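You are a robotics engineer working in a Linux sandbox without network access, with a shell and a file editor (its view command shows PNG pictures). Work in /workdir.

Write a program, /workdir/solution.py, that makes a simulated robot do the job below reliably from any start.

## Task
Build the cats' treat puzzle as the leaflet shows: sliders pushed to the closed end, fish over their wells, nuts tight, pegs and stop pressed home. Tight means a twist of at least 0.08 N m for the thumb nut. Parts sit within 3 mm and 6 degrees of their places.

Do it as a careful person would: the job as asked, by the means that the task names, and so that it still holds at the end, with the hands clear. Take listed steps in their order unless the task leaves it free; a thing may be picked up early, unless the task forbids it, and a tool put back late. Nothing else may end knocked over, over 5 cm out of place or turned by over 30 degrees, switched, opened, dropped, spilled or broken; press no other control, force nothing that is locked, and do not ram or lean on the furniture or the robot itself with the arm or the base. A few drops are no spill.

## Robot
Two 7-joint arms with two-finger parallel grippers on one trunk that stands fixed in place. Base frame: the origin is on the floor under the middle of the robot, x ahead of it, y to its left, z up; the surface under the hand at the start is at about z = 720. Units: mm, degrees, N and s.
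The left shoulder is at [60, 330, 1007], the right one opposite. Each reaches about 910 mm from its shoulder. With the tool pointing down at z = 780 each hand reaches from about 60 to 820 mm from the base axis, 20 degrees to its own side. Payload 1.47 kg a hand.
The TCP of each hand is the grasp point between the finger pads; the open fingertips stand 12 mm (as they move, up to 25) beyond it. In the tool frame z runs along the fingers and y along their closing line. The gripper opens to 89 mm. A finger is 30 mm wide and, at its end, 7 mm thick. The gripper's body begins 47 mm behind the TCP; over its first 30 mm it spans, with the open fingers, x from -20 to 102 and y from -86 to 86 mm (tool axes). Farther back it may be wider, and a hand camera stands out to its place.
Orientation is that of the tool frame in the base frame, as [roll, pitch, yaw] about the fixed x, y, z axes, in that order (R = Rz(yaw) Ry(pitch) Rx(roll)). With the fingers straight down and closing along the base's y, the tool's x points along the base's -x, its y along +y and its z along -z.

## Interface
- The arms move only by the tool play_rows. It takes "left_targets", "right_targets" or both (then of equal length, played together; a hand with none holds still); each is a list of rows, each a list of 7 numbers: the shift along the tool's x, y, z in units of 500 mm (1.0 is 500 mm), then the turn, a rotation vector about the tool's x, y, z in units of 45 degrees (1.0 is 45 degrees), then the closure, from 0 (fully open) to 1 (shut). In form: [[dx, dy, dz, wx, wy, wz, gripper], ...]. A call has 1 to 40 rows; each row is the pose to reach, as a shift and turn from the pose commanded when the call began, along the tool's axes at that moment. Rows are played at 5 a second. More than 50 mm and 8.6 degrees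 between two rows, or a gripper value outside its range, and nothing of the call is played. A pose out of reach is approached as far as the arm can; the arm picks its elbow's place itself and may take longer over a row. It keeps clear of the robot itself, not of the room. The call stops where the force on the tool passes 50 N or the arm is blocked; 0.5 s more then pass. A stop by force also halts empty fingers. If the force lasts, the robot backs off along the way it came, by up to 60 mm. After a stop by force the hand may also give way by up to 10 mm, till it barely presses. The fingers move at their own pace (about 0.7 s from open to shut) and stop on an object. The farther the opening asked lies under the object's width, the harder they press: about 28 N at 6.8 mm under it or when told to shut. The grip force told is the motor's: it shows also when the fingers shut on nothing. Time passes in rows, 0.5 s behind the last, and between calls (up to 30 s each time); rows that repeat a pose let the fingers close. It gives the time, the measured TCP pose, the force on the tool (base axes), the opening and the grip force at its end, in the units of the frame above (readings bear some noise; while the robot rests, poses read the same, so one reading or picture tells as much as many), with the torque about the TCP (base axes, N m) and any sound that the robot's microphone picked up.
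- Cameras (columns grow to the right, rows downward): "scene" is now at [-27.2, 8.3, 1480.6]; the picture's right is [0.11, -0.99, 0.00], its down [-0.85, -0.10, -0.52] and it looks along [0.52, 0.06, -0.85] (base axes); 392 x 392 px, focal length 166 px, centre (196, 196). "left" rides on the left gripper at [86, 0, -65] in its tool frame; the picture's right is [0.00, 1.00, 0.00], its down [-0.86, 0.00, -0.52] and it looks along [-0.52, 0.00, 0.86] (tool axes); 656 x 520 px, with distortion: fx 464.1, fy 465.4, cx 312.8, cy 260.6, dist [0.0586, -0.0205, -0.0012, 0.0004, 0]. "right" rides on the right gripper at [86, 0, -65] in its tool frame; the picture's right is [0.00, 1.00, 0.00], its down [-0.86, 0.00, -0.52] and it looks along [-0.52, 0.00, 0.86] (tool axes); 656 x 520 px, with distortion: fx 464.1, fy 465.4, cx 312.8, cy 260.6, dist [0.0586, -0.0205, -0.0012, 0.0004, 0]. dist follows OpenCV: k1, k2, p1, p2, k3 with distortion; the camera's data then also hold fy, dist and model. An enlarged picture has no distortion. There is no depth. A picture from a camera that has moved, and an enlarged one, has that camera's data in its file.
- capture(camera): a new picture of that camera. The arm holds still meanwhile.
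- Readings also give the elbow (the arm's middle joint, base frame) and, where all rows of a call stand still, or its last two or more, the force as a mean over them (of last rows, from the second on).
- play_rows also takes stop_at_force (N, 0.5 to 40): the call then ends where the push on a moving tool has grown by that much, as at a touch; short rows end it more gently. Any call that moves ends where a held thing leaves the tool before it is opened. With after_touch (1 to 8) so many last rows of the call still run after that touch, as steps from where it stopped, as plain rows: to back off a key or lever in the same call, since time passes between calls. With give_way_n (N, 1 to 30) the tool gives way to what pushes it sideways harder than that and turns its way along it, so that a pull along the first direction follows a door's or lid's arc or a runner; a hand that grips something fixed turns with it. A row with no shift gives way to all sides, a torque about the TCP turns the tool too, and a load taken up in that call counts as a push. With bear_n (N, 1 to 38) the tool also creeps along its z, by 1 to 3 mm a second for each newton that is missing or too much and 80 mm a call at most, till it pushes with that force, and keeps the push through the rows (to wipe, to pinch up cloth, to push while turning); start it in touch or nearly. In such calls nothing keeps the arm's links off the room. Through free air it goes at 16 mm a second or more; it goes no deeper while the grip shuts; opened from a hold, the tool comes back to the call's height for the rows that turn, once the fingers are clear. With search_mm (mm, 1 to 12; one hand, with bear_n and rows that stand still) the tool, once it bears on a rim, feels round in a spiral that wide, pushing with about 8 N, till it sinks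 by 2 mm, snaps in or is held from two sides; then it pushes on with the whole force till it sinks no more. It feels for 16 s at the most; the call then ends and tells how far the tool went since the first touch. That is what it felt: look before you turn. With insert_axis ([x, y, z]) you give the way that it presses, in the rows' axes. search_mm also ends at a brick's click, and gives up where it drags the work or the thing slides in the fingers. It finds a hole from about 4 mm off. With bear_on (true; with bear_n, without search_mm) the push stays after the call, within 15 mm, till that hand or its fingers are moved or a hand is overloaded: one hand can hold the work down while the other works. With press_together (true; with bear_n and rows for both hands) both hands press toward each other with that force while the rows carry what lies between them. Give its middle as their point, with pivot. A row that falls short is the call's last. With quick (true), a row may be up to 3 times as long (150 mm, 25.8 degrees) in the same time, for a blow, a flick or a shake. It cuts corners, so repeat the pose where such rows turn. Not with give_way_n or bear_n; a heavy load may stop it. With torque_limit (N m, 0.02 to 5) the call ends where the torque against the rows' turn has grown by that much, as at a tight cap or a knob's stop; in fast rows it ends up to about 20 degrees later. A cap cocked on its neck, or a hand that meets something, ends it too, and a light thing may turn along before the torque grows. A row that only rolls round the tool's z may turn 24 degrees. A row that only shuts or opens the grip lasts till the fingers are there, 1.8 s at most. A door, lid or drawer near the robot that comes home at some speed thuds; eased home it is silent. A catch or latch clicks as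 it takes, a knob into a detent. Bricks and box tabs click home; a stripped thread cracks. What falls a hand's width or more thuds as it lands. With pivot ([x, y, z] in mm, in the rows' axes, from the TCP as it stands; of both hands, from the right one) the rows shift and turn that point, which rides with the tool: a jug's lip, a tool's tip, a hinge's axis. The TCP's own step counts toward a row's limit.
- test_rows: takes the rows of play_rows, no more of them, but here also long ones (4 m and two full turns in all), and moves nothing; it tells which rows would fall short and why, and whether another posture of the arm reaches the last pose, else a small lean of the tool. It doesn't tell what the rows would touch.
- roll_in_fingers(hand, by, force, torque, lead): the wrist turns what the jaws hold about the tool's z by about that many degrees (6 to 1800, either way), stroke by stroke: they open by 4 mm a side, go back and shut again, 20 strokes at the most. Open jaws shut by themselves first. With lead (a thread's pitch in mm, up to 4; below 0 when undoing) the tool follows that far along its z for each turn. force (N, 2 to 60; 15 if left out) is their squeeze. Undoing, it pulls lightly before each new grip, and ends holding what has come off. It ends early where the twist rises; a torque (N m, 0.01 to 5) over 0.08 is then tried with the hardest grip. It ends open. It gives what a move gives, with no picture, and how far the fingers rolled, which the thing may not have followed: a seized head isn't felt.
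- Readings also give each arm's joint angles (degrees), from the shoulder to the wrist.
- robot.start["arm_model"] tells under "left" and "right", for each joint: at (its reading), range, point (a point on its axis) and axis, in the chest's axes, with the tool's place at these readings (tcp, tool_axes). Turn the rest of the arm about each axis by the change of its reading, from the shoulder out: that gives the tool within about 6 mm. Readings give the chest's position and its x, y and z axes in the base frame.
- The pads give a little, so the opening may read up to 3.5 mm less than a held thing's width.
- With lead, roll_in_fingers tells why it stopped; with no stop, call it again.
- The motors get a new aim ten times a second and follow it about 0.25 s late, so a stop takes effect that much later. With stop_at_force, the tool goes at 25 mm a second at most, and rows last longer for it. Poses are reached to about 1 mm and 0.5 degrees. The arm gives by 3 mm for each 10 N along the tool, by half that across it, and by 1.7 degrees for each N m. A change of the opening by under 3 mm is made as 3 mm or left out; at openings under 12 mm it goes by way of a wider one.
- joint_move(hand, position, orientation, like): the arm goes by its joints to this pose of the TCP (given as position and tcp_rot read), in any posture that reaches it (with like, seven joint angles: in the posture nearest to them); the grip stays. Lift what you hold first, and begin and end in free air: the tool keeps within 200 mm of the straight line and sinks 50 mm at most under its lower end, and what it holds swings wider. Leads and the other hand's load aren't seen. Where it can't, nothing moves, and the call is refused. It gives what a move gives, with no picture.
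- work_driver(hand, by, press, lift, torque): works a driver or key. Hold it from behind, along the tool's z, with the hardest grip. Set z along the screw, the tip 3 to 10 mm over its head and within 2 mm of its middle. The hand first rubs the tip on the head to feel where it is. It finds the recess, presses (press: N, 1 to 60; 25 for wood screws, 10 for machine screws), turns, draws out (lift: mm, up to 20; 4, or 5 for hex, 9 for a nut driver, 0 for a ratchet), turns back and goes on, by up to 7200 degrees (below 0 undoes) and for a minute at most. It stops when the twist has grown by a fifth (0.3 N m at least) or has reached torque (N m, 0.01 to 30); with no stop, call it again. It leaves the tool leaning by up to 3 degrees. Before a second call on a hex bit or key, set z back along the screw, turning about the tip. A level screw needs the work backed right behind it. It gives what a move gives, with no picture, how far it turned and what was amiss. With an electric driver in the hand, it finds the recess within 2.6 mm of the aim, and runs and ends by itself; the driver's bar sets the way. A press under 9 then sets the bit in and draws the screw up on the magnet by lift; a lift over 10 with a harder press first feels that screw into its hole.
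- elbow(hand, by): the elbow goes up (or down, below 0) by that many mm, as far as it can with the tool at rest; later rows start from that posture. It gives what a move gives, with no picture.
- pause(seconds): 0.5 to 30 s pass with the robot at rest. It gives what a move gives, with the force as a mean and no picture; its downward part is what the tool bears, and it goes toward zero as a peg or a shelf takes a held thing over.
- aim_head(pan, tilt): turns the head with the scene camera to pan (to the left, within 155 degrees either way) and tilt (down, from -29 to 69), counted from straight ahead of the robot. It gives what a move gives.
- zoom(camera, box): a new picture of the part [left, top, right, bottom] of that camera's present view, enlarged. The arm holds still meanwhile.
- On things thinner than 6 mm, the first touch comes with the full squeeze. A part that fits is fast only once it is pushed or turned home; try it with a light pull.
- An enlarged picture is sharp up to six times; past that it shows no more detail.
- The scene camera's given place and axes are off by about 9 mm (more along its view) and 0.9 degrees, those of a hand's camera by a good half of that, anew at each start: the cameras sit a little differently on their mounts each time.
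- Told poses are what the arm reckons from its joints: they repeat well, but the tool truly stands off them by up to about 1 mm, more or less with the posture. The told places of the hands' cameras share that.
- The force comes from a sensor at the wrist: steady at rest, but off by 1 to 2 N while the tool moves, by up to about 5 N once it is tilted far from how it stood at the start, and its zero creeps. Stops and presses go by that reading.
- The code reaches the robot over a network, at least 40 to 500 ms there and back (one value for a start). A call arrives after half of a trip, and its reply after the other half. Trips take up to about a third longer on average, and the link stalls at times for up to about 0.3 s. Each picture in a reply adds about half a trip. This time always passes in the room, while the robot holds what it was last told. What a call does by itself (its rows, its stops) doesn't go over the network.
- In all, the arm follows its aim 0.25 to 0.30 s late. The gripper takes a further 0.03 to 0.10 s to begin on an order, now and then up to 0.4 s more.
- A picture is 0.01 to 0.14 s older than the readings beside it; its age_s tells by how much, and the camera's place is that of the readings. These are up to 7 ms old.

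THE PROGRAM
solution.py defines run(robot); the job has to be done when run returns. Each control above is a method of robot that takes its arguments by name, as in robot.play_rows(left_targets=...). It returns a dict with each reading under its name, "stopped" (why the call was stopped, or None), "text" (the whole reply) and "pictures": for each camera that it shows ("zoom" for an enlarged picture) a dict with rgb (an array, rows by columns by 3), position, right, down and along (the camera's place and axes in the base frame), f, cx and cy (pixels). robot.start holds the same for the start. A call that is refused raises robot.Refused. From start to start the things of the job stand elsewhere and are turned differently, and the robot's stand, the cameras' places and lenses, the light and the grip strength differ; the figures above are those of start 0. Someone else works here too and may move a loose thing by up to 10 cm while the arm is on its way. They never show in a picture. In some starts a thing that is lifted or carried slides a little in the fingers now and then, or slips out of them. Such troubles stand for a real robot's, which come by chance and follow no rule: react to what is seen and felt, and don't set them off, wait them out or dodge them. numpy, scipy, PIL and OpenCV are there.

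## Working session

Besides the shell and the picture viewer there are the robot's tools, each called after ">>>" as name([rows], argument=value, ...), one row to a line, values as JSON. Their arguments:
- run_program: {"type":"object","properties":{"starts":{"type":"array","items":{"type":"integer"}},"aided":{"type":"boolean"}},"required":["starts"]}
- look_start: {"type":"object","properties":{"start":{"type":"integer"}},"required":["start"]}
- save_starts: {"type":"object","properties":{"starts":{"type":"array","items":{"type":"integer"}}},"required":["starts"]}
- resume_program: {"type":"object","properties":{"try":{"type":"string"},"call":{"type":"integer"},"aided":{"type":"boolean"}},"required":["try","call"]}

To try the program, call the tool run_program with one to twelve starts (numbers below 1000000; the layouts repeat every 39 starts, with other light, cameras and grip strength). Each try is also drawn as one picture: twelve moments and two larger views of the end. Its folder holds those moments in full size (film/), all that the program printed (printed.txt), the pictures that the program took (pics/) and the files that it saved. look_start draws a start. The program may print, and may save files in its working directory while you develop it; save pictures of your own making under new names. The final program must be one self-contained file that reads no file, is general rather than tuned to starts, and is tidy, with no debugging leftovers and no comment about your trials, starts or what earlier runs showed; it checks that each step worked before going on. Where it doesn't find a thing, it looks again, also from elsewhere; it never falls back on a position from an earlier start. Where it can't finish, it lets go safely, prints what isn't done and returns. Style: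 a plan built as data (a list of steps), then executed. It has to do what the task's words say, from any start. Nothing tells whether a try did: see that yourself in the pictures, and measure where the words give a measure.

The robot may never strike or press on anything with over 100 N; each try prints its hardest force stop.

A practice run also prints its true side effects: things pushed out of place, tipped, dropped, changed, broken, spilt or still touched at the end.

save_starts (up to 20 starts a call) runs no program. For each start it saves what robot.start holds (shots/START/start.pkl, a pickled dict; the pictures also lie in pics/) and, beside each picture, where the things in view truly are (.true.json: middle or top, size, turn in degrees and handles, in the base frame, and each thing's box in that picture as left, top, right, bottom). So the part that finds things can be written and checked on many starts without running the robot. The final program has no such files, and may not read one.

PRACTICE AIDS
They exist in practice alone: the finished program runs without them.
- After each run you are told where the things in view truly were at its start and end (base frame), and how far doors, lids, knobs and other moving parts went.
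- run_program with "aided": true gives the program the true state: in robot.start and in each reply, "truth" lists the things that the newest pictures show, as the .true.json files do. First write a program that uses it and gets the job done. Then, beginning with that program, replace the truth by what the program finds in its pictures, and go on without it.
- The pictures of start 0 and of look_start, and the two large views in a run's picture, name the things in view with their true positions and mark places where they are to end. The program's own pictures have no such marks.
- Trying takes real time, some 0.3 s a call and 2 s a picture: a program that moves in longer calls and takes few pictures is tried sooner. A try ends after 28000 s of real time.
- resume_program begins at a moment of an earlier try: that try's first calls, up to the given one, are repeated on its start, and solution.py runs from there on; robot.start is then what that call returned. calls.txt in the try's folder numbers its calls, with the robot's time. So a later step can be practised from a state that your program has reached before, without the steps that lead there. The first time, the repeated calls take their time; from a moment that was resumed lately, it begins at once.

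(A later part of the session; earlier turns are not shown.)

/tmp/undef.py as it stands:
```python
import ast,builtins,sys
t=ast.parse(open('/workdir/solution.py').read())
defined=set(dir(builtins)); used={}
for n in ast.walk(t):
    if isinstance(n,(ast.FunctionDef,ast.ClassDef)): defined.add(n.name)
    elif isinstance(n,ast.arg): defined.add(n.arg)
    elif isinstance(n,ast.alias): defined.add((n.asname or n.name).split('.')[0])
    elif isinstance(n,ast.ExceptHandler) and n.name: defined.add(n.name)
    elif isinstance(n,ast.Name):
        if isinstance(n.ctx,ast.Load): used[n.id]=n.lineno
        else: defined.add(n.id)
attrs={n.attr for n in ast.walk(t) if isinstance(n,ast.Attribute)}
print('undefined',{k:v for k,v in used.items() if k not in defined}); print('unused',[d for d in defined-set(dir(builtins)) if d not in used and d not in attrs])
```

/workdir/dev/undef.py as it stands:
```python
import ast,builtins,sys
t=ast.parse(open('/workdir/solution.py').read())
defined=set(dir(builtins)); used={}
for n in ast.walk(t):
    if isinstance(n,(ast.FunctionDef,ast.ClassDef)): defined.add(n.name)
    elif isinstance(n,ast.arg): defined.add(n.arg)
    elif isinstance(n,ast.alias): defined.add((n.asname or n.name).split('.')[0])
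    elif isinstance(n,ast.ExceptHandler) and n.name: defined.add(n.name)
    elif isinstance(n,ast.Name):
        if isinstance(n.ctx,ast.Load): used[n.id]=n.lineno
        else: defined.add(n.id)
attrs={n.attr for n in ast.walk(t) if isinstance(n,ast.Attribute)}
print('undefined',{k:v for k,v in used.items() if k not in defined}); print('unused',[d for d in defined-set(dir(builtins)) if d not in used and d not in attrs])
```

```bash
cd /workdir && cat src/i_job.py
```

```text
# ---------------------------------------------------------------- the job

CAMERA_SPOT, CAMERA_AXIS = np.array([86.0, 0.0, -65.0]), np.array([-0.518, 0.0, 0.855])
# How to look: from which side (0 is from the shoulder), with which lean, from how far.
BOARD_LOOKS = [(140, 10, 360), (60, 20, 330), (-30, 35, 380)]
TABLE_LOOK = (0, 28, 430)
CLOSER_LOOKS = [(0, 28, 290), (70, 20, 330), (-50, 20, 330)]
# Where each hand looks for parts, with y toward its own side.
SURVEY_SPOTS = [(690, 380), (400, 400)]
FURTHER_SPOTS = [(380, 130), (560, 250), (800, 150), (850, 450), (550, 520), (300, 300), (650, 0)]
OVER_THE_PART, OVER_THE_PLACE = 55.0, 8.0
WELL_SEEN, MOVES_PER_PART, NUT_TORQUE = 0.6, 8, 0.15


class Job:
    """The robot at the table, with the skills that the plan's steps call for."""

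    def __init__(self, robot):
        self.robot, self.scene = robot, Scene()
        self.hands = {side: Hand(robot, side) for side in SIDES}
        self.hand = None
        self.held = self.hold = self.width = None

    # ------------------------------------------------------------ looking

    def use(self, side):
        """Work with this hand; the other one waits at its side."""
        if self.hand is not self.hands[side]:
            self.park(next(hand for hand in self.hands.values() if hand.side != side))
            self.hand = self.hands[side]
        return self.hand

    def park(self, hand):
        sign = SIDES[hand.side]
        hand.travel(shift(280, 560 * sign, 1010) @ pointing(45 * sign, 10), self.scene.relief())

    def look_at(self, target, around, lean, distance):
        """A picture of a spot, from as near to the wanted viewpoint as the arm gets."""
        hand, relief = self.hand, self.scene.relief()
        outward = heading(target - shoulder(hand.side))
        for share, change in itertools.product((1, 0.5, 0), (0, -10, 10, -20, 20)):
            tool = pointing(outward - share * around * SIDES[hand.side], lean + change)
            tool[:3, 3] = target - tool[:3, :3] @ (CAMERA_SPOT + distance * CAMERA_AXIS)
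            if relief.judge(hand.side, tool, (FULL_OPENING,))[1] < 5:
                if not self.held:
                    hand.asked = FULL_OPENING
                hand.travel(tool, relief, self.load())
                return hand.look()
        raise OutOfReach(f"the {hand.side} hand cannot look at {target.round()}")

    def look_at_spot(self, x, y):
        return self.look_at(np.array([x, y * SIDES[self.hand.side], TABLE]), *TABLE_LOOK)

    def spot_board(self):
        """Find the board roughly with the head's camera."""
        found = search_board(View(self.robot.start["pictures"]["scene"]))
        for pan, tilt in [(0, 55), (15, 45), (-15, 65)]:
            if found.quality > 0.55:
                break
            for hand in self.hands.values():
                self.park(hand)
            self.robot.aim_head(pan=pan, tilt=tilt)
            found = search_board(View(self.robot.capture(camera="scene")["pictures"]["scene"]))
        if found.quality < 0.45:
            raise Trouble("the board was not found")
        self.scene.board = found.pose

    def calibrate_camera(self):
        """Calibrate the working hand's camera on the board; gives the pictures taken."""
        hand, scene = self.hand, self.scene
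        for offset in (0, -25, 25):
            views, tools = [], []
            for around, lean, distance in BOARD_LOOKS:
                views.append(self.look_at(placed(scene.board, BOARD_TOP * UP), around + offset, lean, distance))
                tools.append(hand.pose)
            scene.board = search_board(views[-1]).pose
            correction, board = calibrate(views, tools, scene.board)
            if board.quality > 0.85:
                hand.correction, scene.board = correction, board.pose
                for view in views:
                    view.pose = view.told @ correction
                return views
        raise Trouble(f"the {hand.side} camera could not be calibrated")

    def survey(self):
        """Find the board, the leaflet and the parts."""
        scene, views = self.scene, []
        self.spot_board()
        for side, hand in self.hands.items():
            hand.gains = View(self.robot.start["pictures"][side]).gains
            self.use(side)
            views += self.calibrate_camera()
            views += [self.look_at_spot(*spot) for spot in SURVEY_SPOTS]
        leaflet = search_leaflet(views)
        for spot in [(720, 100), (650, -100)]:
            if leaflet.quality < 0.5:
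                views.append(self.look_at_spot(*spot))
                leaflet = search_leaflet(views)
        scene.leaflet = leaflet.pose
        scene.bare = from_above(views, [view.mask("grey") for view in views], TABLE) > 0
        for view in views:
            scene.update(view, KINDS.values())
        self.search(lambda: any(scene.missing(kind) > 0 for kind in KINDS.values()), KINDS.values())

    def search(self, lacking, kinds):
        """Look over the table from further viewpoints for as long as something is lacking."""
        for side in sorted(SIDES, key=lambda side: side != self.hand.side):
            for spot in FURTHER_SPOTS + SURVEY_SPOTS:
                if not lacking():
                    return
                self.use(side)
                try:
                    self.scene.update(self.look_at_spot(*spot), kinds)
                except OutOfReach:
                    continue

    def find_board_again(self):
        """The board is not where it was."""
        scene = self.scene
        for look in [TABLE_LOOK, (40, 20, 430), (-40, 20, 430)]:
            view = self.look_at(placed(scene.board, BOARD_TOP * UP), *look)
            rough = search_board(view).pose
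            rough = min([rough, rough @ turn("z", 180.0)], key=lambda pose: gap(pose, scene.board)[1])
            hidden = widened(view.fingers | view.silhouette(scene.built_pieces(), rough), 6)
            found = fit_edges(view, BOARD_EDGES, rough, hidden, rough[:3, 3], (30, 30, 5), (20, 12, 6, 3, 2))
            if found.quality > 0.6:
                scene.board = found.pose
                return
        raise Trouble("the board was lost")

    def follow_board(self, view, about):
        """Refine the board's pose near a point; tells whether it is still about where it was."""
        hidden = self.scene.covered(view)
        if self.held:
            hidden |= widened(view.silhouette(self.held.kind.pieces, self.held_pose()), 8)
        found = fit_edges(view, BOARD_EDGES, self.scene.board, hidden, about, (3, 3, 0.3), (20, 10, 5, 3, 2))
        if found.quality > 0.4:
            self.scene.board = found.pose
        return found.quality > 0.4

    def look_closer(self, kind, spot, enough):
        """Look down on a spot from several sides, till enough() says so."""
        for look in CLOSER_LOOKS:
            try:
                view = self.look_at(spot, *look)
            except OutOfReach:
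                continue
            self.scene.update(view, [kind], on_board=self.scene.missing(kind) > 0)
            if enough():
                return

    # ------------------------------------------------------------ taking and carrying

    def held_pose(self):
        return self.hand.pose @ inverse(self.hold)

    def load(self):
        return placed(inverse(self.hold), np.vstack(self.held.kind.pieces)) if self.held else np.zeros((0, 3))

    def choose(self, kind, places):
        """The easiest part of a kind, and its next move toward the board."""
        scene = self.scene
        self.search(lambda: not scene.parts(kind), [kind])
        goals = [scene.board @ place for place in places]
        in_the_way = [part for part in scene.parts(kind) if part.on_board()]
        options = []
        for part in sorted(in_the_way or scene.parts(kind), key=lambda part: (
                not is_upright(part.pose), part.quality < WELL_SEEN, gap(part.pose, goals[0])[0])):
            planner = Planner(kind, scene.relief(part), goals, scene.rack_places(), self.hand.side)
            options.append((planner.without_table(part.pose), part, planner))
            if options[-1][0].cost < GOOD_ENOUGH:
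                break
        if not options:
            raise Trouble(f"no {kind.name} was found")
        move, chosen, _ = min(options, key=lambda option: option[0].cost)
        for _, part, planner in options:
            if move.cost > EXTRA_MOVE + 2 * GOOD_ENOUGH:
                handy = np.array([480, (part.pose[1, 3] + goals[0][1, 3]) / 2])
                staged = planner.by_table(part.pose, scene.free_spots(planner.relief, handy), move.cost)
                move, chosen = (staged, part) if staged.side else (move, chosen)
        if not move.side:
            raise Trouble(f"no {kind.name} is in reach")
        return chosen, move

    def find_anew(self, part):
        """Forget a part and look for it around the place where it was."""
        kind, scene, spot = part.kind, self.scene, part.centre()
        scene.loose = [other for other in scene.loose if other is not part]
        self.look_closer(kind, spot, lambda: any(
            np.linalg.norm(other.centre() - spot) < 20 and other.quality > WELL_SEEN for other in scene.parts(kind))
            or scene.missing(kind) <= 0 and all(other.quality > WELL_SEEN for other in scene.parts(kind)))
        for other in scene.parts(kind):
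            other.doubted |= np.linalg.norm(other.centre() - spot) < 20

    def take(self, part, move):
        """Look at a part and its neighbours from close by, and grip it."""
        hand, kind, scene = self.use(move.side), part.kind, self.scene
        if part.quality < WELL_SEEN and not part.doubted:
            self.find_anew(part)
            raise Moved(f"the {kind.name} needed a closer look")
        hand.asked = move.width + ROOM_TO_TAKE
        hand.travel(raised(part.pose @ move.hold, OVER_THE_PART), scene.relief())
        view = hand.look()
        pose, quality = fit_part(view, kind, part.pose, view.mask(kind.colour), view.fingers, (14, 8, 4, 2))
        distance, angle = gap(pose, part.pose)
        if quality < (0.25 if part.doubted else 0.4) or distance > 6 or angle > 8:
            self.find_anew(part)
            raise Moved(f"the {kind.name} is not where it was")
        part.pose, part.quality, tool = pose, np.inf, pose @ move.hold
        scene.update(view, KINDS.values())
        part.quality = 1.0
        if not scene.relief(part).clearances(placed(tool, gripper_points(move.width, hand.asked)))[0] > -1:
            raise Moved(f"something has come to lie by the {kind.name}")
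        hand.move(raised(tool, 25))
        if hand.feel(tool, force=8, step=5) and hand.pose[2, 3] > tool[2, 3] + 2:
            part.quality = 0.0
            raise Trouble(f"the fingers met something on their way to the {kind.name}")
        hand.grip(move.width - 10)
        if not -5 < hand.opening - move.width < 4:
            part.quality = 0.0
            raise Trouble(f"the {kind.name} was not gripped")
        scene.loose = [other for other in scene.loose if other is not part]
        off = to_vector(inverse(tool) @ hand.pose)
        self.held, self.width = part, move.width
        self.hold = move.hold @ from_vector(off * [1, 0, 1, 0, 1, 0])

    def follow_held(self, view):
        """Measure how the part sits in the fingers; it may have slid or turned between the pads."""
        kind, tool, lay = self.held.kind, self.hand.pose, self.held.pose
        hidden, pinched = widened(view.fingers, 2), shift(z=fingertip(self.width) - 8)
        grip = lay @ self.hold @ pinched

        def fit_from(start, sigmas):
            def pose_at(x):
                x = x + start
                return tool @ pinched @ shift(*x[:3]) @ turn("y", x[3]) @ inverse(grip) @ slid(lay, (0, 0, x[4]), grip[:3, 3])
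            spin = 3.0 if kind.symmetry is not ROUND else 0.3
            return fit_any_edges(view, kind.pieces, pose_at, (*sigmas, spin), hidden)

        best = fit_from(np.zeros(5), (0.6, 0.4, 0.6, 0.6))
        if best.quality < 0.72:
            starts = itertools.product((0, -4, 4, -8, 8), (0,), (0, 4, -4, 8, 12), (0, -12, 12), (0,))
            slid_to = max((fit_from(np.array(start), (3, 0.4, 3, 6)) for start in starts), key=lambda seen: seen.quality)
            best = slid_to if slid_to.quality > best.quality + 0.12 else best
        if best.quality < 0.4:
            raise Trouble(f"the {kind.name} is not seen in the fingers")
        self.hold = inverse(best.pose) @ tool

    def hover(self, goal):
        """Carry the part to just over a pose; gives a picture taken there."""
        relief, pieces = self.scene.relief(), self.held.kind.pieces
        underside = np.vstack([*pieces, *[piece * [share, share, 1] for piece in pieces for share in (0, 0.5)]])
        height = OVER_THE_PLACE - relief.clearances(placed(goal, underside))[1]
        self.hand.travel(raised(goal @ self.hold, height), relief, self.load())
        if self.hand.opening < self.width - 6:
            raise Trouble(f"the {self.held.kind.name} was dropped")
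        view = self.hand.look()
        self.follow_held(view)
        return view

    def above(self, goal):
        """How far the held part is above a pose."""
        return self.held_pose()[2, 3] - goal[2, 3]

    def lower(self, goal, force):
        """Lower the part by feel toward a pose."""
        hand, tool = self.hand, goal @ self.hold
        hand.move(raised(tool, max(self.above(goal), 6)))
        hand.feel(raised(tool, -6), force)

    def insert(self, goal, allowed, force=5.0):
        """Lower the part to within allowed of a pose; on a rim, feel for the hole."""
        self.lower(goal, force)
        if self.above(goal) > allowed:
            self.hand.search_hole(4)
            self.hand.feel(raised(self.hand.aim, -6 - max(0, self.above(goal))), force)
        if self.above(goal) > allowed:
            raise Trouble(f"the {self.held.kind.name} does not go in")

    def let_go(self):
        self.hand.grip(self.width + ROOM_TO_LEAVE)
        self.held = None
        self.hand.settle()
        self.hand.rise(OVER_THE_PART)

    def set_aside(self, goal):
        """Put the part on the table or into the rack, to take it anew."""
        kind, rack = self.held.kind, self.scene.rack()
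        view = self.hover(goal)
        if is_upright(goal) != is_upright(kind.rest):
            hidden = widened(view.fingers | view.silhouette(kind.pieces, self.held_pose()), 6)
            found = fit_edges(view, RACK_EDGES, rack.pose, hidden, goal[:3, 3], (4, 4, 1.5), (20, 10, 5, 3, 2))
            if found.quality < 0.35:
                rack.quality = 0.0
                raise Trouble("the rack is not where it was")
            goal, rack.pose = found.pose @ inverse(rack.pose) @ goal, found.pose
            self.insert(goal, 4)
        else:
            self.lower(goal, 3)
        self.scene.loose.append(Part(kind, goal))
        self.let_go()

    def bring(self, step):
        """Bring a part over its place on the board; gives its poses on the way in."""
        for _ in range(MOVES_PER_PART):
            part, move = self.choose(step.kind, step.places)
            try:
                self.take(part, move)
            except Moved as news:
                print("  ", news)
                continue
            if move.target != "board":
                self.set_aside(move.goal)
                continue
            spin = inverse(self.scene.board @ step.places[0]) @ move.goal
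            if not self.follow_board(self.hover(move.goal), move.goal[:3, 3]):
                self.find_board_again()
                self.follow_board(self.hover(self.scene.board @ step.places[0] @ spin), move.goal[:3, 3])
            return [self.scene.board @ place @ spin for place in step.places]
        raise Trouble(f"no grasp of the {step.kind.name} suits its place")

    def inspect(self, kind, place):
        """Where a part that was just set in shows to be, from its place in the board."""
        scene, view = self.scene, self.hand.look()
        hidden = widened(view.fingers, 2)
        scene.built.append((kind, place))
        self.follow_board(view, placed(scene.board @ place, np.zeros(3)))
        goal, sunk = scene.board @ place, BOARD_TOP - place[2, 3]
        pieces = [np.maximum(piece, (-np.inf, -np.inf, sunk)) for piece in kind.pieces if piece[:, 2].max() > sunk + 1]
        seen = fit_any_edges(view, pieces, lambda x: goal @ shift(*x[:3]) @ turn("z", x[3]),
                             (1, 1, 2, 8 if kind.symmetry is ONE_WAY else 0.01), hidden)
        _, coloured = overlap(view, pieces, seen.pose, view.mask(kind.colour), hidden)
        print("   inspect", round(seen.quality, 2), round(coloured, 2), to_vector(inverse(goal) @ seen.pose).round(1))

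    # ------------------------------------------------------------ the skills

    def set_in(self, step):
        """A fish on its stud, a cup in its recess or a lid on its cup."""
        goal, = self.bring(step)
        self.insert(goal, 2.5)
        print("   above", round(self.above(goal), 1))
        self.let_go()
        self.inspect(step.kind, step.places[0])

    def slide_in(self, step):
        bay, end = self.bring(step)
        self.insert(bay, 3)
        print("   above", round(self.above(bay), 1))
        hand, along = self.hand, -self.scene.board[:3, 0]
        tool = raised(end @ self.hold, self.above(end) + 0.5)
        hand.feel(shift(*-8 * along) @ tool, force=8, step=5)
        hand.feel(shift(*5 * along) @ tool, force=4, step=1.5)
        print("   short", to_vector(inverse(end) @ self.held_pose()).round(1))
        self.let_go()
        self.inspect(step.kind, step.places[-1])

    def screw_on(self, step):
        goal, = self.bring(step)
        self.insert(goal, 6.5)
        print("   above", round(self.above(goal), 1))
        tight = any(self.hand.roll(NUT_TORQUE) for _ in range(4))
        print("   tight", tight)
        self.let_go()
        self.inspect(step.kind, step.places[0])

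    def plug_in(self, step):
        goal, = self.bring(step)
        self.insert(goal, 5, force=8)
        print("   above", round(self.above(goal), 1))
        self.let_go()
        self.inspect(step.kind, step.places[0])

    def press_home(self, step):
        """Press on the top of a pin with the shut fingers till it snaps."""
        scene, relief = self.scene, self.scene.relief()
        top = step.places[0] @ shift(z=np.vstack(step.kind.pieces)[:, 2].max() + fingertip(0))
        options = [(relief.judge(side, raised(scene.board @ top @ pointing(spin), 2), (0,))[1] + (side != self.hand.side)
                    + gap(scene.board @ top @ pointing(spin), self.hands[side].pose)[1] / 90, side, spin)
                   for side, spin in itertools.product(SIDES, ROUND)]
        _, side, spin = min(options)
        hand = self.use(side)
        hand.asked, hand.heard = 0, ""
        hand.travel(raised(scene.board @ top @ pointing(spin), 20), relief)
        self.follow_board(hand.look(), placed(scene.board @ top, np.zeros(3)))
        tool = scene.board @ top @ pointing(spin)
        hand.move(raised(tool, 8))
        for force in (20, 30, 40):
            hand.feel(raised(tool, -28), force)
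            print("   pressed", force, round(hand.pose[2, 3] - tool[2, 3], 1), hand.heard)
            if "snap" in hand.heard:
                break
        hand.move(raised(tool, 20), step=20)

    def recover(self):
        """Free the hand after trouble; a part in it goes back where it came from."""
        hand, part = self.hand, self.held
        if part and hand.opening > self.width - 6:
            try:
                hand.rise(15)
                return self.set_aside(part.pose)
            except Trouble:
                hand.feel(raised(hand.aim, -150), force=3, step=5)
        if part:
            part.pose, self.held = self.held_pose(), None
        hand.grip(min(FULL_OPENING, hand.opening + ROOM_TO_LEAVE))
        hand.settle()
        hand.rise(40)
        if part:
            self.find_anew(part)


# ---------------------------------------------------------------- the plan

# places: the poses that the part takes in turn, in the board's frame.
Step = namedtuple("Step", "words skill kind places")
ATTEMPTS = 3


def make_plan(board):
    """The leaflet's steps; the pegs go in from the far side, so that none stands in the way."""
    slider, stop, fish, nut, peg, lid = (KINDS[name] for name in ("slider", "stop", "fish", "nut", "peg", "lid"))
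    bay, stop_place = shift(BAY_X, CHANNEL_Y, FLOOR), [shift(*STOP_HOLE, FLOOR - STEM)]
    holes = sorted(PEG_HOLES, key=lambda hole: -np.linalg.norm(placed(board, (*hole, 0)) - shoulder("right")))
    peg_places = [[shift(*hole, BOARD_TOP - STEM)] for hole in holes]
    return [
        *[Step(f"slider {i + 1} to the closed end", Job.slide_in, slider,
               [bay, shift(CHANNEL_END + 25 + 50 * i, CHANNEL_Y, FLOOR)]) for i in range(3)],
        Step("stop into its hole", Job.plug_in, stop, stop_place),
        Step("stop pressed home", Job.press_home, stop, stop_place),
        *[Step(f"fish {i + 1} on its stud", Job.set_in, fish, [shift(*stud, BOARD_TOP)]) for i, stud in enumerate(STUDS)],
        *[Step(f"nut {i + 1} tight", Job.screw_on, nut, [shift(*stud, BOARD_TOP + FISH_THICK)])
          for i, stud in enumerate(STUDS)],
        *[Step(f"peg {i + 1} into its hole", Job.plug_in, peg, places) for i, places in enumerate(peg_places)],
        *[Step(f"peg {i + 1} pressed home", Job.press_home, peg, places) for i, places in enumerate(peg_places)],
        *[Step(f"{name} into its recess", Job.set_in, KINDS[name], [shift(*centre, FLOOR)])
          for name, centre in RECESSES.items()],
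        *[Step(f"lid on the {name}", Job.set_in, lid, [shift(*centre, FLOOR + CUP_HEIGHTS[name] - LID_PLUG)])
          for name, centre in RECESSES.items()],
    ]


def attempt(job, step):
    """Do a step, trying again after trouble; tells whether it worked."""
    for _ in range(ATTEMPTS):
        try:
            step.skill(job, step)
            return True
        except Trouble as trouble:
            print(f"{step.words}: {trouble}")
            job.recover()
    return False


def run(robot):
    job = Job(robot)
    job.survey()
    for step in make_plan(job.scene.board):
        attempt(job, step)
    job.park(job.hand)
```

```bash
cd /workdir && cat dev/hooks.py dev/build.py dev/show.py dev/lib.py dev/lg.sh; ls runs
```

```text
# ======================= development hooks
import time, pickle, sys, traceback, builtins
np.set_printoptions(suppress=True, linewidth=200, precision=1)
_LOG = open('log.txt', 'w'); _PICS = []; _T0 = time.time(); _ST = dict(t=0, n=0, pic=0)
def log(*a):
    builtins.print(*a, file=_LOG); _LOG.flush()
def print(*a):
    log('>>', *a)
    if not str(a[0]).startswith('  '): builtins.print(*a)
class _Proxy:
    def __init__(s, r): s._r = r; s.start = r.start; s.Refused = r.Refused
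    def __getattr__(s, k):
        f = getattr(s._r, k)
        def g(**a):
            _ST['n'] += 1
            try: r = f(**a)
            except s.Refused as e:
                log(f"   #{_ST['n']} {k} REFUSED {e}"); raise
            side = a.get('hand') or a.get('camera') or ('left' if 'left_targets' in a else 'right')
            opts = {o: np.round(v, 2).tolist() for o, v in a.items() if o not in ('left_targets', 'right_targets', 'hand', 'camera', 'position', 'orientation', 'like')}
            rows = a.get(side + '_targets', [])
            if 'time' in r and side + '_position' in r:
                _ST['t'] = r['time']
                extra = {x: r[x] for x in r if x not in s.start and x != 'truth' and 'allow a turn' not in x and 'mean force' not in x and 'stopped in' not in x}
                if 'truth' in r: _ST['truth'] = r['truth']
                log(f"   #{_ST['n']} t{r['time']:.0f} {k[:4]} {side[0]} n{len(rows)} {opts or ''} p{r[side+'_position']} f{r[side+'_wrist_force']} w{r[side+'_gripper_width']} q{np.round(r[side+'_joint angles']).astype(int).tolist()} {r['stopped'] or ''} {extra or ''}")
            elif k == 'test_rows':
                if any('short' in x for x in r): log(f"   #{_ST['n']} test", r['text'][:300])
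            elif k == 'capture':
                _ST['last'] = r['pictures'][a['camera']]; _ST['truth'] = r.get('truth'); log(f"   #{_ST['n']} capture {side}")
            return r
        return g
def _wrap(cls, name, after):
    f = getattr(cls, name)
    def g(self, *a, **k):
        r = f(self, *a, **k); after(self, r, *a); return r
    setattr(cls, name, g)
def _looked(h, v):
    j = _ST['job']; v.n = _ST['n']
    pickle.dump(dict(pic=_ST['last'], cor=h.correction, gains=h.gains, tool=h.pose, opening=h.opening, side=h.side, held=j.held and j.held.kind.name, hold=j.hold, lay=j.held and j.held.pose, truth=_ST.get('truth'), width=j.width,
        board=j.scene.board, leaflet=j.scene.leaflet, built=[(k.name, p) for k, p in j.scene.built], loose=[(p.kind.name, p.pose, p.quality) for p in j.scene.loose], caller=[f.name for f in traceback.extract_stack()[-6:-2]]), open(f"v{_ST['n']:04d}.pkl", 'wb'))
_wrap(Hand, 'look', _looked)
_wrap(Job, 'choose', lambda j, r, *a: log(' choose', r[0].kind.name, r[0].centre(), 'q%.2f' % r[0].quality, r[1].side, r[1].target, 'cost %.1f' % r[1].cost, 'lean %.0f' % angle_between(r[1].hold[:3, 2], -UP), 'goal', r[1].goal[:3, 3]))
_wrap(Job, 'survey', lambda j, r: log(' survey', j.scene.board[:3, 3], heading(j.scene.board[:, 0]), 'leaflet', j.scene.leaflet[:3, 3], [to_vector(h.correction) for h in j.hands.values()], {k.name: j.scene.missing(k) for k in KINDS.values() if j.scene.missing(k)}))
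_fa, _fe, _fp = fit_any_edges, fit_edges, fit_part
def fit_any_edges(view, pieces, pose_at, sigmas, hidden):
    r = _fa(view, pieces, pose_at, sigmas, hidden)
    if sigmas[0] < 1: _ST['firm'] = r.quality
    _ST['best'] = r.quality if sigmas[0] < 1 else max(_ST.get('best', 0), r.quality)
    return r
def fit_part(view, kind, pose, *a):
    r = _fp(view, kind, pose, *a)
    if sys._getframe(1).f_code.co_name == 'take': log('  seen q%.2f' % r.quality, centre_of(kind, r.pose) - centre_of(kind, pose), 'turn %.1f' % gap(r.pose, pose)[1])
    return r
_fh = Job.follow_held
def _follow_held(j, v):
    old = j.hold
    try: _fh(j, v)
    finally:
        c = centre_of(j.held.kind, j.held_pose()); t = [np.array(x['centre']) - c for x in (_ST.get('truth') or []) if 'centre' in x and np.linalg.norm(np.array(x['centre']) - c) < 20]
        log('  held q%.2f/%.2f' % (_ST['firm'], _ST['best']), to_vector(old @ inverse(j.hold)), 'true-est', *t)
Job.follow_held = _follow_held
def fit_edges(view, model, pose, hidden, about, *a):
    r = _fe(view, model, pose, hidden, about, *a)
    log('  edges', model.colour, 'q%.2f' % r.quality, placed(r.pose @ inverse(pose), about) - about, 'yaw %.2f' % wrap(heading(r.pose[:, 0]) - heading(pose[:, 0])))
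    return r
_attempt = attempt
def attempt(job, step):
    log(f"== {step.words} t={_ST['t']:.0f} real={time.time()-_T0:.0f}")
    return _attempt(job, step)
_init = Job.__init__
def _job_init(self, robot):
    _ST['job'] = self; _init(self, robot)
Job.__init__ = _job_init
_make_plan, _run = make_plan, run
def make_plan(board):
    return [s for s in _make_plan(board) if ONLY(s.words, board)]
def run(robot):
    try: _run(_Proxy(robot))
    except Exception:
        log(traceback.format_exc()); builtins.print(traceback.format_exc()[-700:])
    builtins.print(f"sim {_ST['t']:.0f} real {time.time()-_T0:.0f}")
import glob,sys
src=''.join(open(f).read() for f in sorted(glob.glob('/workdir/src/*.py')))
if len(sys.argv)>1:
    src+=open('/workdir/dev/hooks.py').read()+'ONLY = lambda w, b: '+sys.argv[1]+'\n'
    if len(sys.argv)>2: src+=open(sys.argv[2]).read()
open('/workdir/solution.py','w').write(src); compile(src,'s','exec'); print(len(src.splitlines()),'lines')
"show.py out cols scale run:n ... : saved views with the program's beliefs drawn in"
import sys; sys.path.insert(0,'/workdir/dev')
from lib import *
def outline(im,v,pieces,pose,c,z=1):
    for p in pieces:
        h=cv2.convexHull(np.round((np.clip(v.project(placed(pose,p)),-3000,3000)+.5)*z*16-8).astype('i4')); cv2.polylines(im,[h],True,c,1,cv2.LINE_AA,4)
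def load(run,n):
    d=pickle.load(open(f'/workdir/runs/{run}/v{int(n):04d}.pkl','rb')); return d,View(d['pic'],d['cor'],d['gains'])
def draw(d,v,z=1):
    im=cv2.resize(v.rgb.clip(0,255).astype('u1'),None,fx=z,fy=z,interpolation=cv2.INTER_CUBIC)
    for k,p,q in d['loose']: outline(im,v,KINDS[k].pieces,p,(255,0,255),z)
    for k,p in d['built']: outline(im,v,KINDS[k].pieces,d['board']@p,(0,255,255),z)
    if d['held']: outline(im,v,KINDS[d['held']].pieces,d['tool']@inverse(d['hold']),(255,255,255),z)
    for p in v.project(placed(d['board'],BOARD_EDGES.edges[:,:3])): cv2.circle(im,tuple(((np.clip(p,-99,2000)+.5)*z).astype(int)),1,(255,0,0),-1)
    return im
if __name__=='__main__':
    out,cols,z=sys.argv[1],int(sys.argv[2]),float(sys.argv[3]); ims=[]
    for a in sys.argv[4:]:
        if ':' in a: run,a=a.split(':')
        d,v=load(run,a); im=draw(d,v,z); cv2.putText(im,f"{run[4:]} {a} {d['caller'][-1]}",(4,16),0,.55,(255,0,0),2); ims.append(im)
    ims+=[ims[0]*0]*(-len(ims)%cols)
    cv2.imwrite(out,np.vstack([np.hstack(ims[i:i+cols]) for i in range(0,len(ims),cols)])[...,::-1])
import glob
_g={}
exec(compile(''.join(open(f).read() for f in sorted(glob.glob('/workdir/src/*.py'))),'solution','exec'),_g)
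globals().update(_g)
import numpy as np, pickle, json
np.set_printoptions(suppress=True,linewidth=170,precision=2)
#!/bin/bash
# lg.sh run from to
sed -n "/$2/,/${3:-zzzz}/p" /workdir/runs/$1/log.txt | sed -e 's/; the commanded pose[^{]*/ /; s/stopped in row \([0-9]*\) ([a-z]* hand)/STOP\1/; s/the force on the tool changed by as much as was asked/touch/; s/ q\[[^]]*\]//; s/stop_at_force/F/; s/, /,/g; s/^  *//' | cut -c1-${W:-230}
002_start1
004_start0
005_start0
006_start0
007_start1
007_start10
007_start17
007_start2
007_start28
007_start8
008_start1
008_start10
008_start8
009_start1
009_start10
009_start8
010_start0
011_start0
```

```bash
cd /workdir && python dev/build.py True && python dev/undef.py
```

```text
1734 lines
undefined {}
unused ['__getattr__', '_', '_PICS', 'w']
```

>>> run_program(starts=[1,8,10], aided=true)

```text
start 1: the program ran to its end; ended at 1713 s after 776 calls; force stops 1, the hardest at 50 N; side effects: treat peg1 on the floor; picture: runs/012_start1/film.png
truly, at the start (base frame, mm): puzzle board middle [555.0, 101.0, 744.0], turned 85.0 degrees; blue slider middle [409.0, -133.0, 736.0], turned -80.0 degrees; blue slider middle [480.0, -112.0, 736.0], turned -103.0 degrees; blue slider middle [556.0, -134.0, 736.0], turned -95.0 degrees; teal cup middle [380.0, 127.0, 747.0], turned 21.0 degrees; cup lid middle [398.0, 335.0, 733.0], turned -178.0 degrees; yellow cup middle [438.0, 526.0, 741.0], turned -145.0 degrees; cup lid middle [398.0, 423.0, 733.0], turned -60.0 degrees; pink cup middle [374.0, 228.0, 736.0], turned -97.0 degrees; cup lid middle [602.0, 418.0, 733.0], turned 8.0 degrees; orange fish middle [383.0, -243.0, 725.0], turned -91.0 degrees; orange fish middle [469.0, -240.0, 725.0], turned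 62.0 degrees; green peg middle [735.0, -235.0, 728.0], turned 77.0 degrees; green peg middle [727.0, -106.0, 728.0], turned -67.0 degrees; green peg middle [620.0, -165.0, 728.0], turned 146.0 degrees; green peg middle [610.0, -105.0, 728.0], turned -99.0 degrees
truly, at the end (base frame, mm): puzzle board middle [553.0, 103.0, 744.0], turned 85.0 degrees; blue slider middle [626.0, 78.0, 751.0], turned -96.0 degrees; blue slider middle [621.0, 27.0, 751.0], turned -96.0 degrees; blue slider middle [617.0, -23.0, 751.0], turned -96.0 degrees; teal cup middle [473.0, -10.0, 762.0], turned -18.0 degrees; cup lid middle [472.0, -10.0, 796.0], turned 161.0 degrees; yellow cup middle [480.0, 59.0, 756.0], turned 118.0 degrees; cup lid middle [480.0, 58.0, 784.0], turned -95.0 degrees; pink cup middle [486.0, 129.0, 751.0], turned -112.0 degrees; cup lid middle [486.0, 128.0, 774.0], turned -38.0 degrees; orange fish middle [548.0, -4.0, 754.0], turned 85.0 degrees; orange fish middle [557.0, 91.0, 754.0], turned 84.0 degrees; green peg middle [514.0, 198.0, 757.0], turned 37.0 degrees; green peg middle [-84.0, 596.0, 8.0], turned -138.0 degrees; green peg middle [587.0, 185.0, 765.0], turned -123.0 degrees; green peg middle [528.0, 368.0, 728.0], turned 101.0 degrees
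slider 2 to the closed end: the left hand did not arrive: stopped in row 2 (left hand): the held thing left the tool; the commanded pose is now the measured one
stop into its hole: no stop is in reach
stop into its hole: no stop is in reach
stop into its hole: no stop is in reach
nut 1 tight: the nut does not go in
peg 3 into its hole: the right hand did not arrive: it fell short
peg 3 into its hole: the right hand did not arrive: it fell short
peg 3 into its hole: the right hand did not arrive: it fell short
peg 6 into its hole: no peg was found
peg 6 into its hole: no peg was found
peg 6 into its hole: no peg was found
peg 4 pressed home: the left hand did not arrive: it fell short
sim 1712 real 6848

start 8: the program ran to its end; ended at 1457 s after 601 calls; force stops 1, the hardest at 50 N; side effects: none; picture: runs/012_start8/film.png
truly, at the start (base frame, mm): puzzle board middle [602.0, 48.0, 744.0], turned -91.0 degrees; blue slider middle [433.0, -172.0, 736.0], turned -99.0 degrees; blue slider middle [530.0, -158.0, 736.0], turned -89.0 degrees; blue slider middle [638.0, -162.0, 736.0], turned -98.0 degrees; teal cup middle [690.0, 375.0, 747.0], turned 71.0 degrees; cup lid middle [435.0, 341.0, 733.0], turned -74.0 degrees; yellow cup middle [436.0, -83.0, 741.0], turned -87.0 degrees; cup lid middle [539.0, 335.0, 733.0], turned -86.0 degrees; pink cup middle [596.0, 465.0, 736.0], turned 9.0 degrees; cup lid middle [617.0, 310.0, 733.0], turned -99.0 degrees; orange fish middle [436.0, -266.0, 725.0], turned -92.0 degrees; orange fish middle [543.0, -267.0, 725.0], turned -126.0 degrees; green peg middle [770.0, 14.0, 728.0], turned 58.0 degrees; green peg middle [730.0, -170.0, 728.0], turned 46.0 degrees; green peg middle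 [908.0, -246.0, 728.0], turned 22.0 degrees; green peg middle [595.0, -382.0, 728.0], turned -40.0 degrees
truly, at the end (base frame, mm): puzzle board middle [598.0, 50.0, 744.0], turned -90.0 degrees; cup lid middle [668.0, 30.0, 774.0], turned -45.0 degrees; cup lid middle [669.0, 100.0, 784.0], turned -72.0 degrees; pink cup middle [668.0, 30.0, 751.0], turned -21.0 degrees; cup lid middle [670.0, 169.0, 796.0], turned -129.0 degrees; orange fish middle [593.0, 61.0, 754.0], turned -90.0 degrees; orange fish middle [594.0, 157.0, 754.0], turned -90.0 degrees; green peg middle [642.0, -26.0, 757.0], turned 96.0 degrees; green peg middle [631.0, -60.0, 757.0], turned 124.0 degrees; green peg middle [593.0, -30.0, 757.0], turned -26.0 degrees; green peg middle [694.0, -18.0, 757.0], turned 125.0 degrees; green peg middle [674.0, -81.0, 769.0], turned -154.0 degrees; green peg middle [573.0, -35.0, 764.0], turned -166.0 degrees; thumb nut middle [593.0, 90.0, 768.0], turned -122.0 degrees
slider 3 to the closed end: the slider does not go in
stop into its hole: no stop is in reach
stop into its hole: no stop is in reach
stop into its hole: no stop is in reach
peg 1 pressed home: the right hand did not arrive: it fell short
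peg 3 pressed home: the right hand did not arrive: it fell short
peg 4 pressed home: the right hand did not arrive: it fell short
peg 5 pressed home: the right hand did not arrive: it fell short
sim 1457 real 6860

start 10: the program ran to its end; ended at 1318 s after 591 calls; force stops 1, the hardest at 50 N; side effects: none; picture: runs/012_start10/film.png
truly, at the start (base frame, mm): puzzle board middle [570.0, 100.0, 744.0], turned -90.0 degrees; blue slider middle [409.0, -71.0, 736.0], turned -68.0 degrees; blue slider middle [464.0, -162.0, 736.0], turned -96.0 degrees; blue slider middle [531.0, -119.0, 736.0], turned -68.0 degrees; teal cup middle [737.0, 358.0, 747.0], turned -101.0 degrees; cup lid middle [412.0, 304.0, 733.0], turned -119.0 degrees; yellow cup middle [394.0, 219.0, 741.0], turned 24.0 degrees; cup lid middle [456.0, 429.0, 733.0], turned -95.0 degrees; pink cup middle [719.0, 505.0, 736.0], turned 61.0 degrees; cup lid middle [590.0, 381.0, 733.0], turned -81.0 degrees; orange fish middle [411.0, -264.0, 725.0], turned 116.0 degrees; orange fish middle [533.0, -238.0, 725.0], turned -91.0 degrees; green peg middle [746.0, -80.0, 728.0], turned 100.0 degrees; green peg middle [751.0, -367.0, 728.0], turned 47.0 degrees; green peg middle [793.0, -190.0, 728.0], turned 161.0 degrees; green peg middle [570.0, -414.0, 728.0], turned -141.0 degrees
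truly, at the end (base frame, mm): puzzle board middle [566.0, 100.0, 744.0], turned -90.0 degrees; blue slider middle [492.0, 170.0, 751.0], turned -90.0 degrees; blue slider middle [492.0, 220.0, 751.0], turned -90.0 degrees; teal cup middle [636.0, 221.0, 762.0], turned -149.0 degrees; cup lid middle [635.0, 150.0, 784.0], turned -74.0 degrees; cup lid middle [636.0, 79.0, 774.0], turned -95.0 degrees; pink cup middle [636.0, 80.0, 751.0], turned 46.0 degrees; cup lid middle [636.0, 221.0, 796.0], turned -96.0 degrees; orange fish middle [562.0, 113.0, 754.0], turned -90.0 degrees; orange fish middle [562.0, 207.0, 754.0], turned -89.0 degrees; green peg middle [592.0, 16.0, 766.0], turned 150.0 degrees; green peg middle [599.0, -56.0, 757.0], turned -161.0 degrees; green peg middle [542.0, -31.0, 764.0], turned -135.0 degrees; green peg middle [543.0, 15.0, 767.0], turned -165.0 degrees; green peg middle [666.0, 25.0, 757.0], turned -67.0 degrees; thumb nut middle [561.0, 140.0, 768.0], turned 32.0 degrees
slider 2 to the closed end: the slider does not go in
stop into its hole: no stop is in reach
stop into its hole: no stop is in reach
stop into its hole: no stop is in reach
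peg 4 into its hole: the peg does not go in
peg 4 into its hole: the peg does not go in
peg 4 into its hole: the peg does not go in
peg 1 pressed home: the right hand did not arrive: it fell short
peg 1 pressed home: the right hand did not arrive: it fell short
peg 3 pressed home: the right hand did not arrive: it fell short
pink cup into its recess: the left hand did not arrive: stopped in row 1 (left hand): the held thing left the tool; the commanded pose is now the measured one
sim 1318 real 5867
```

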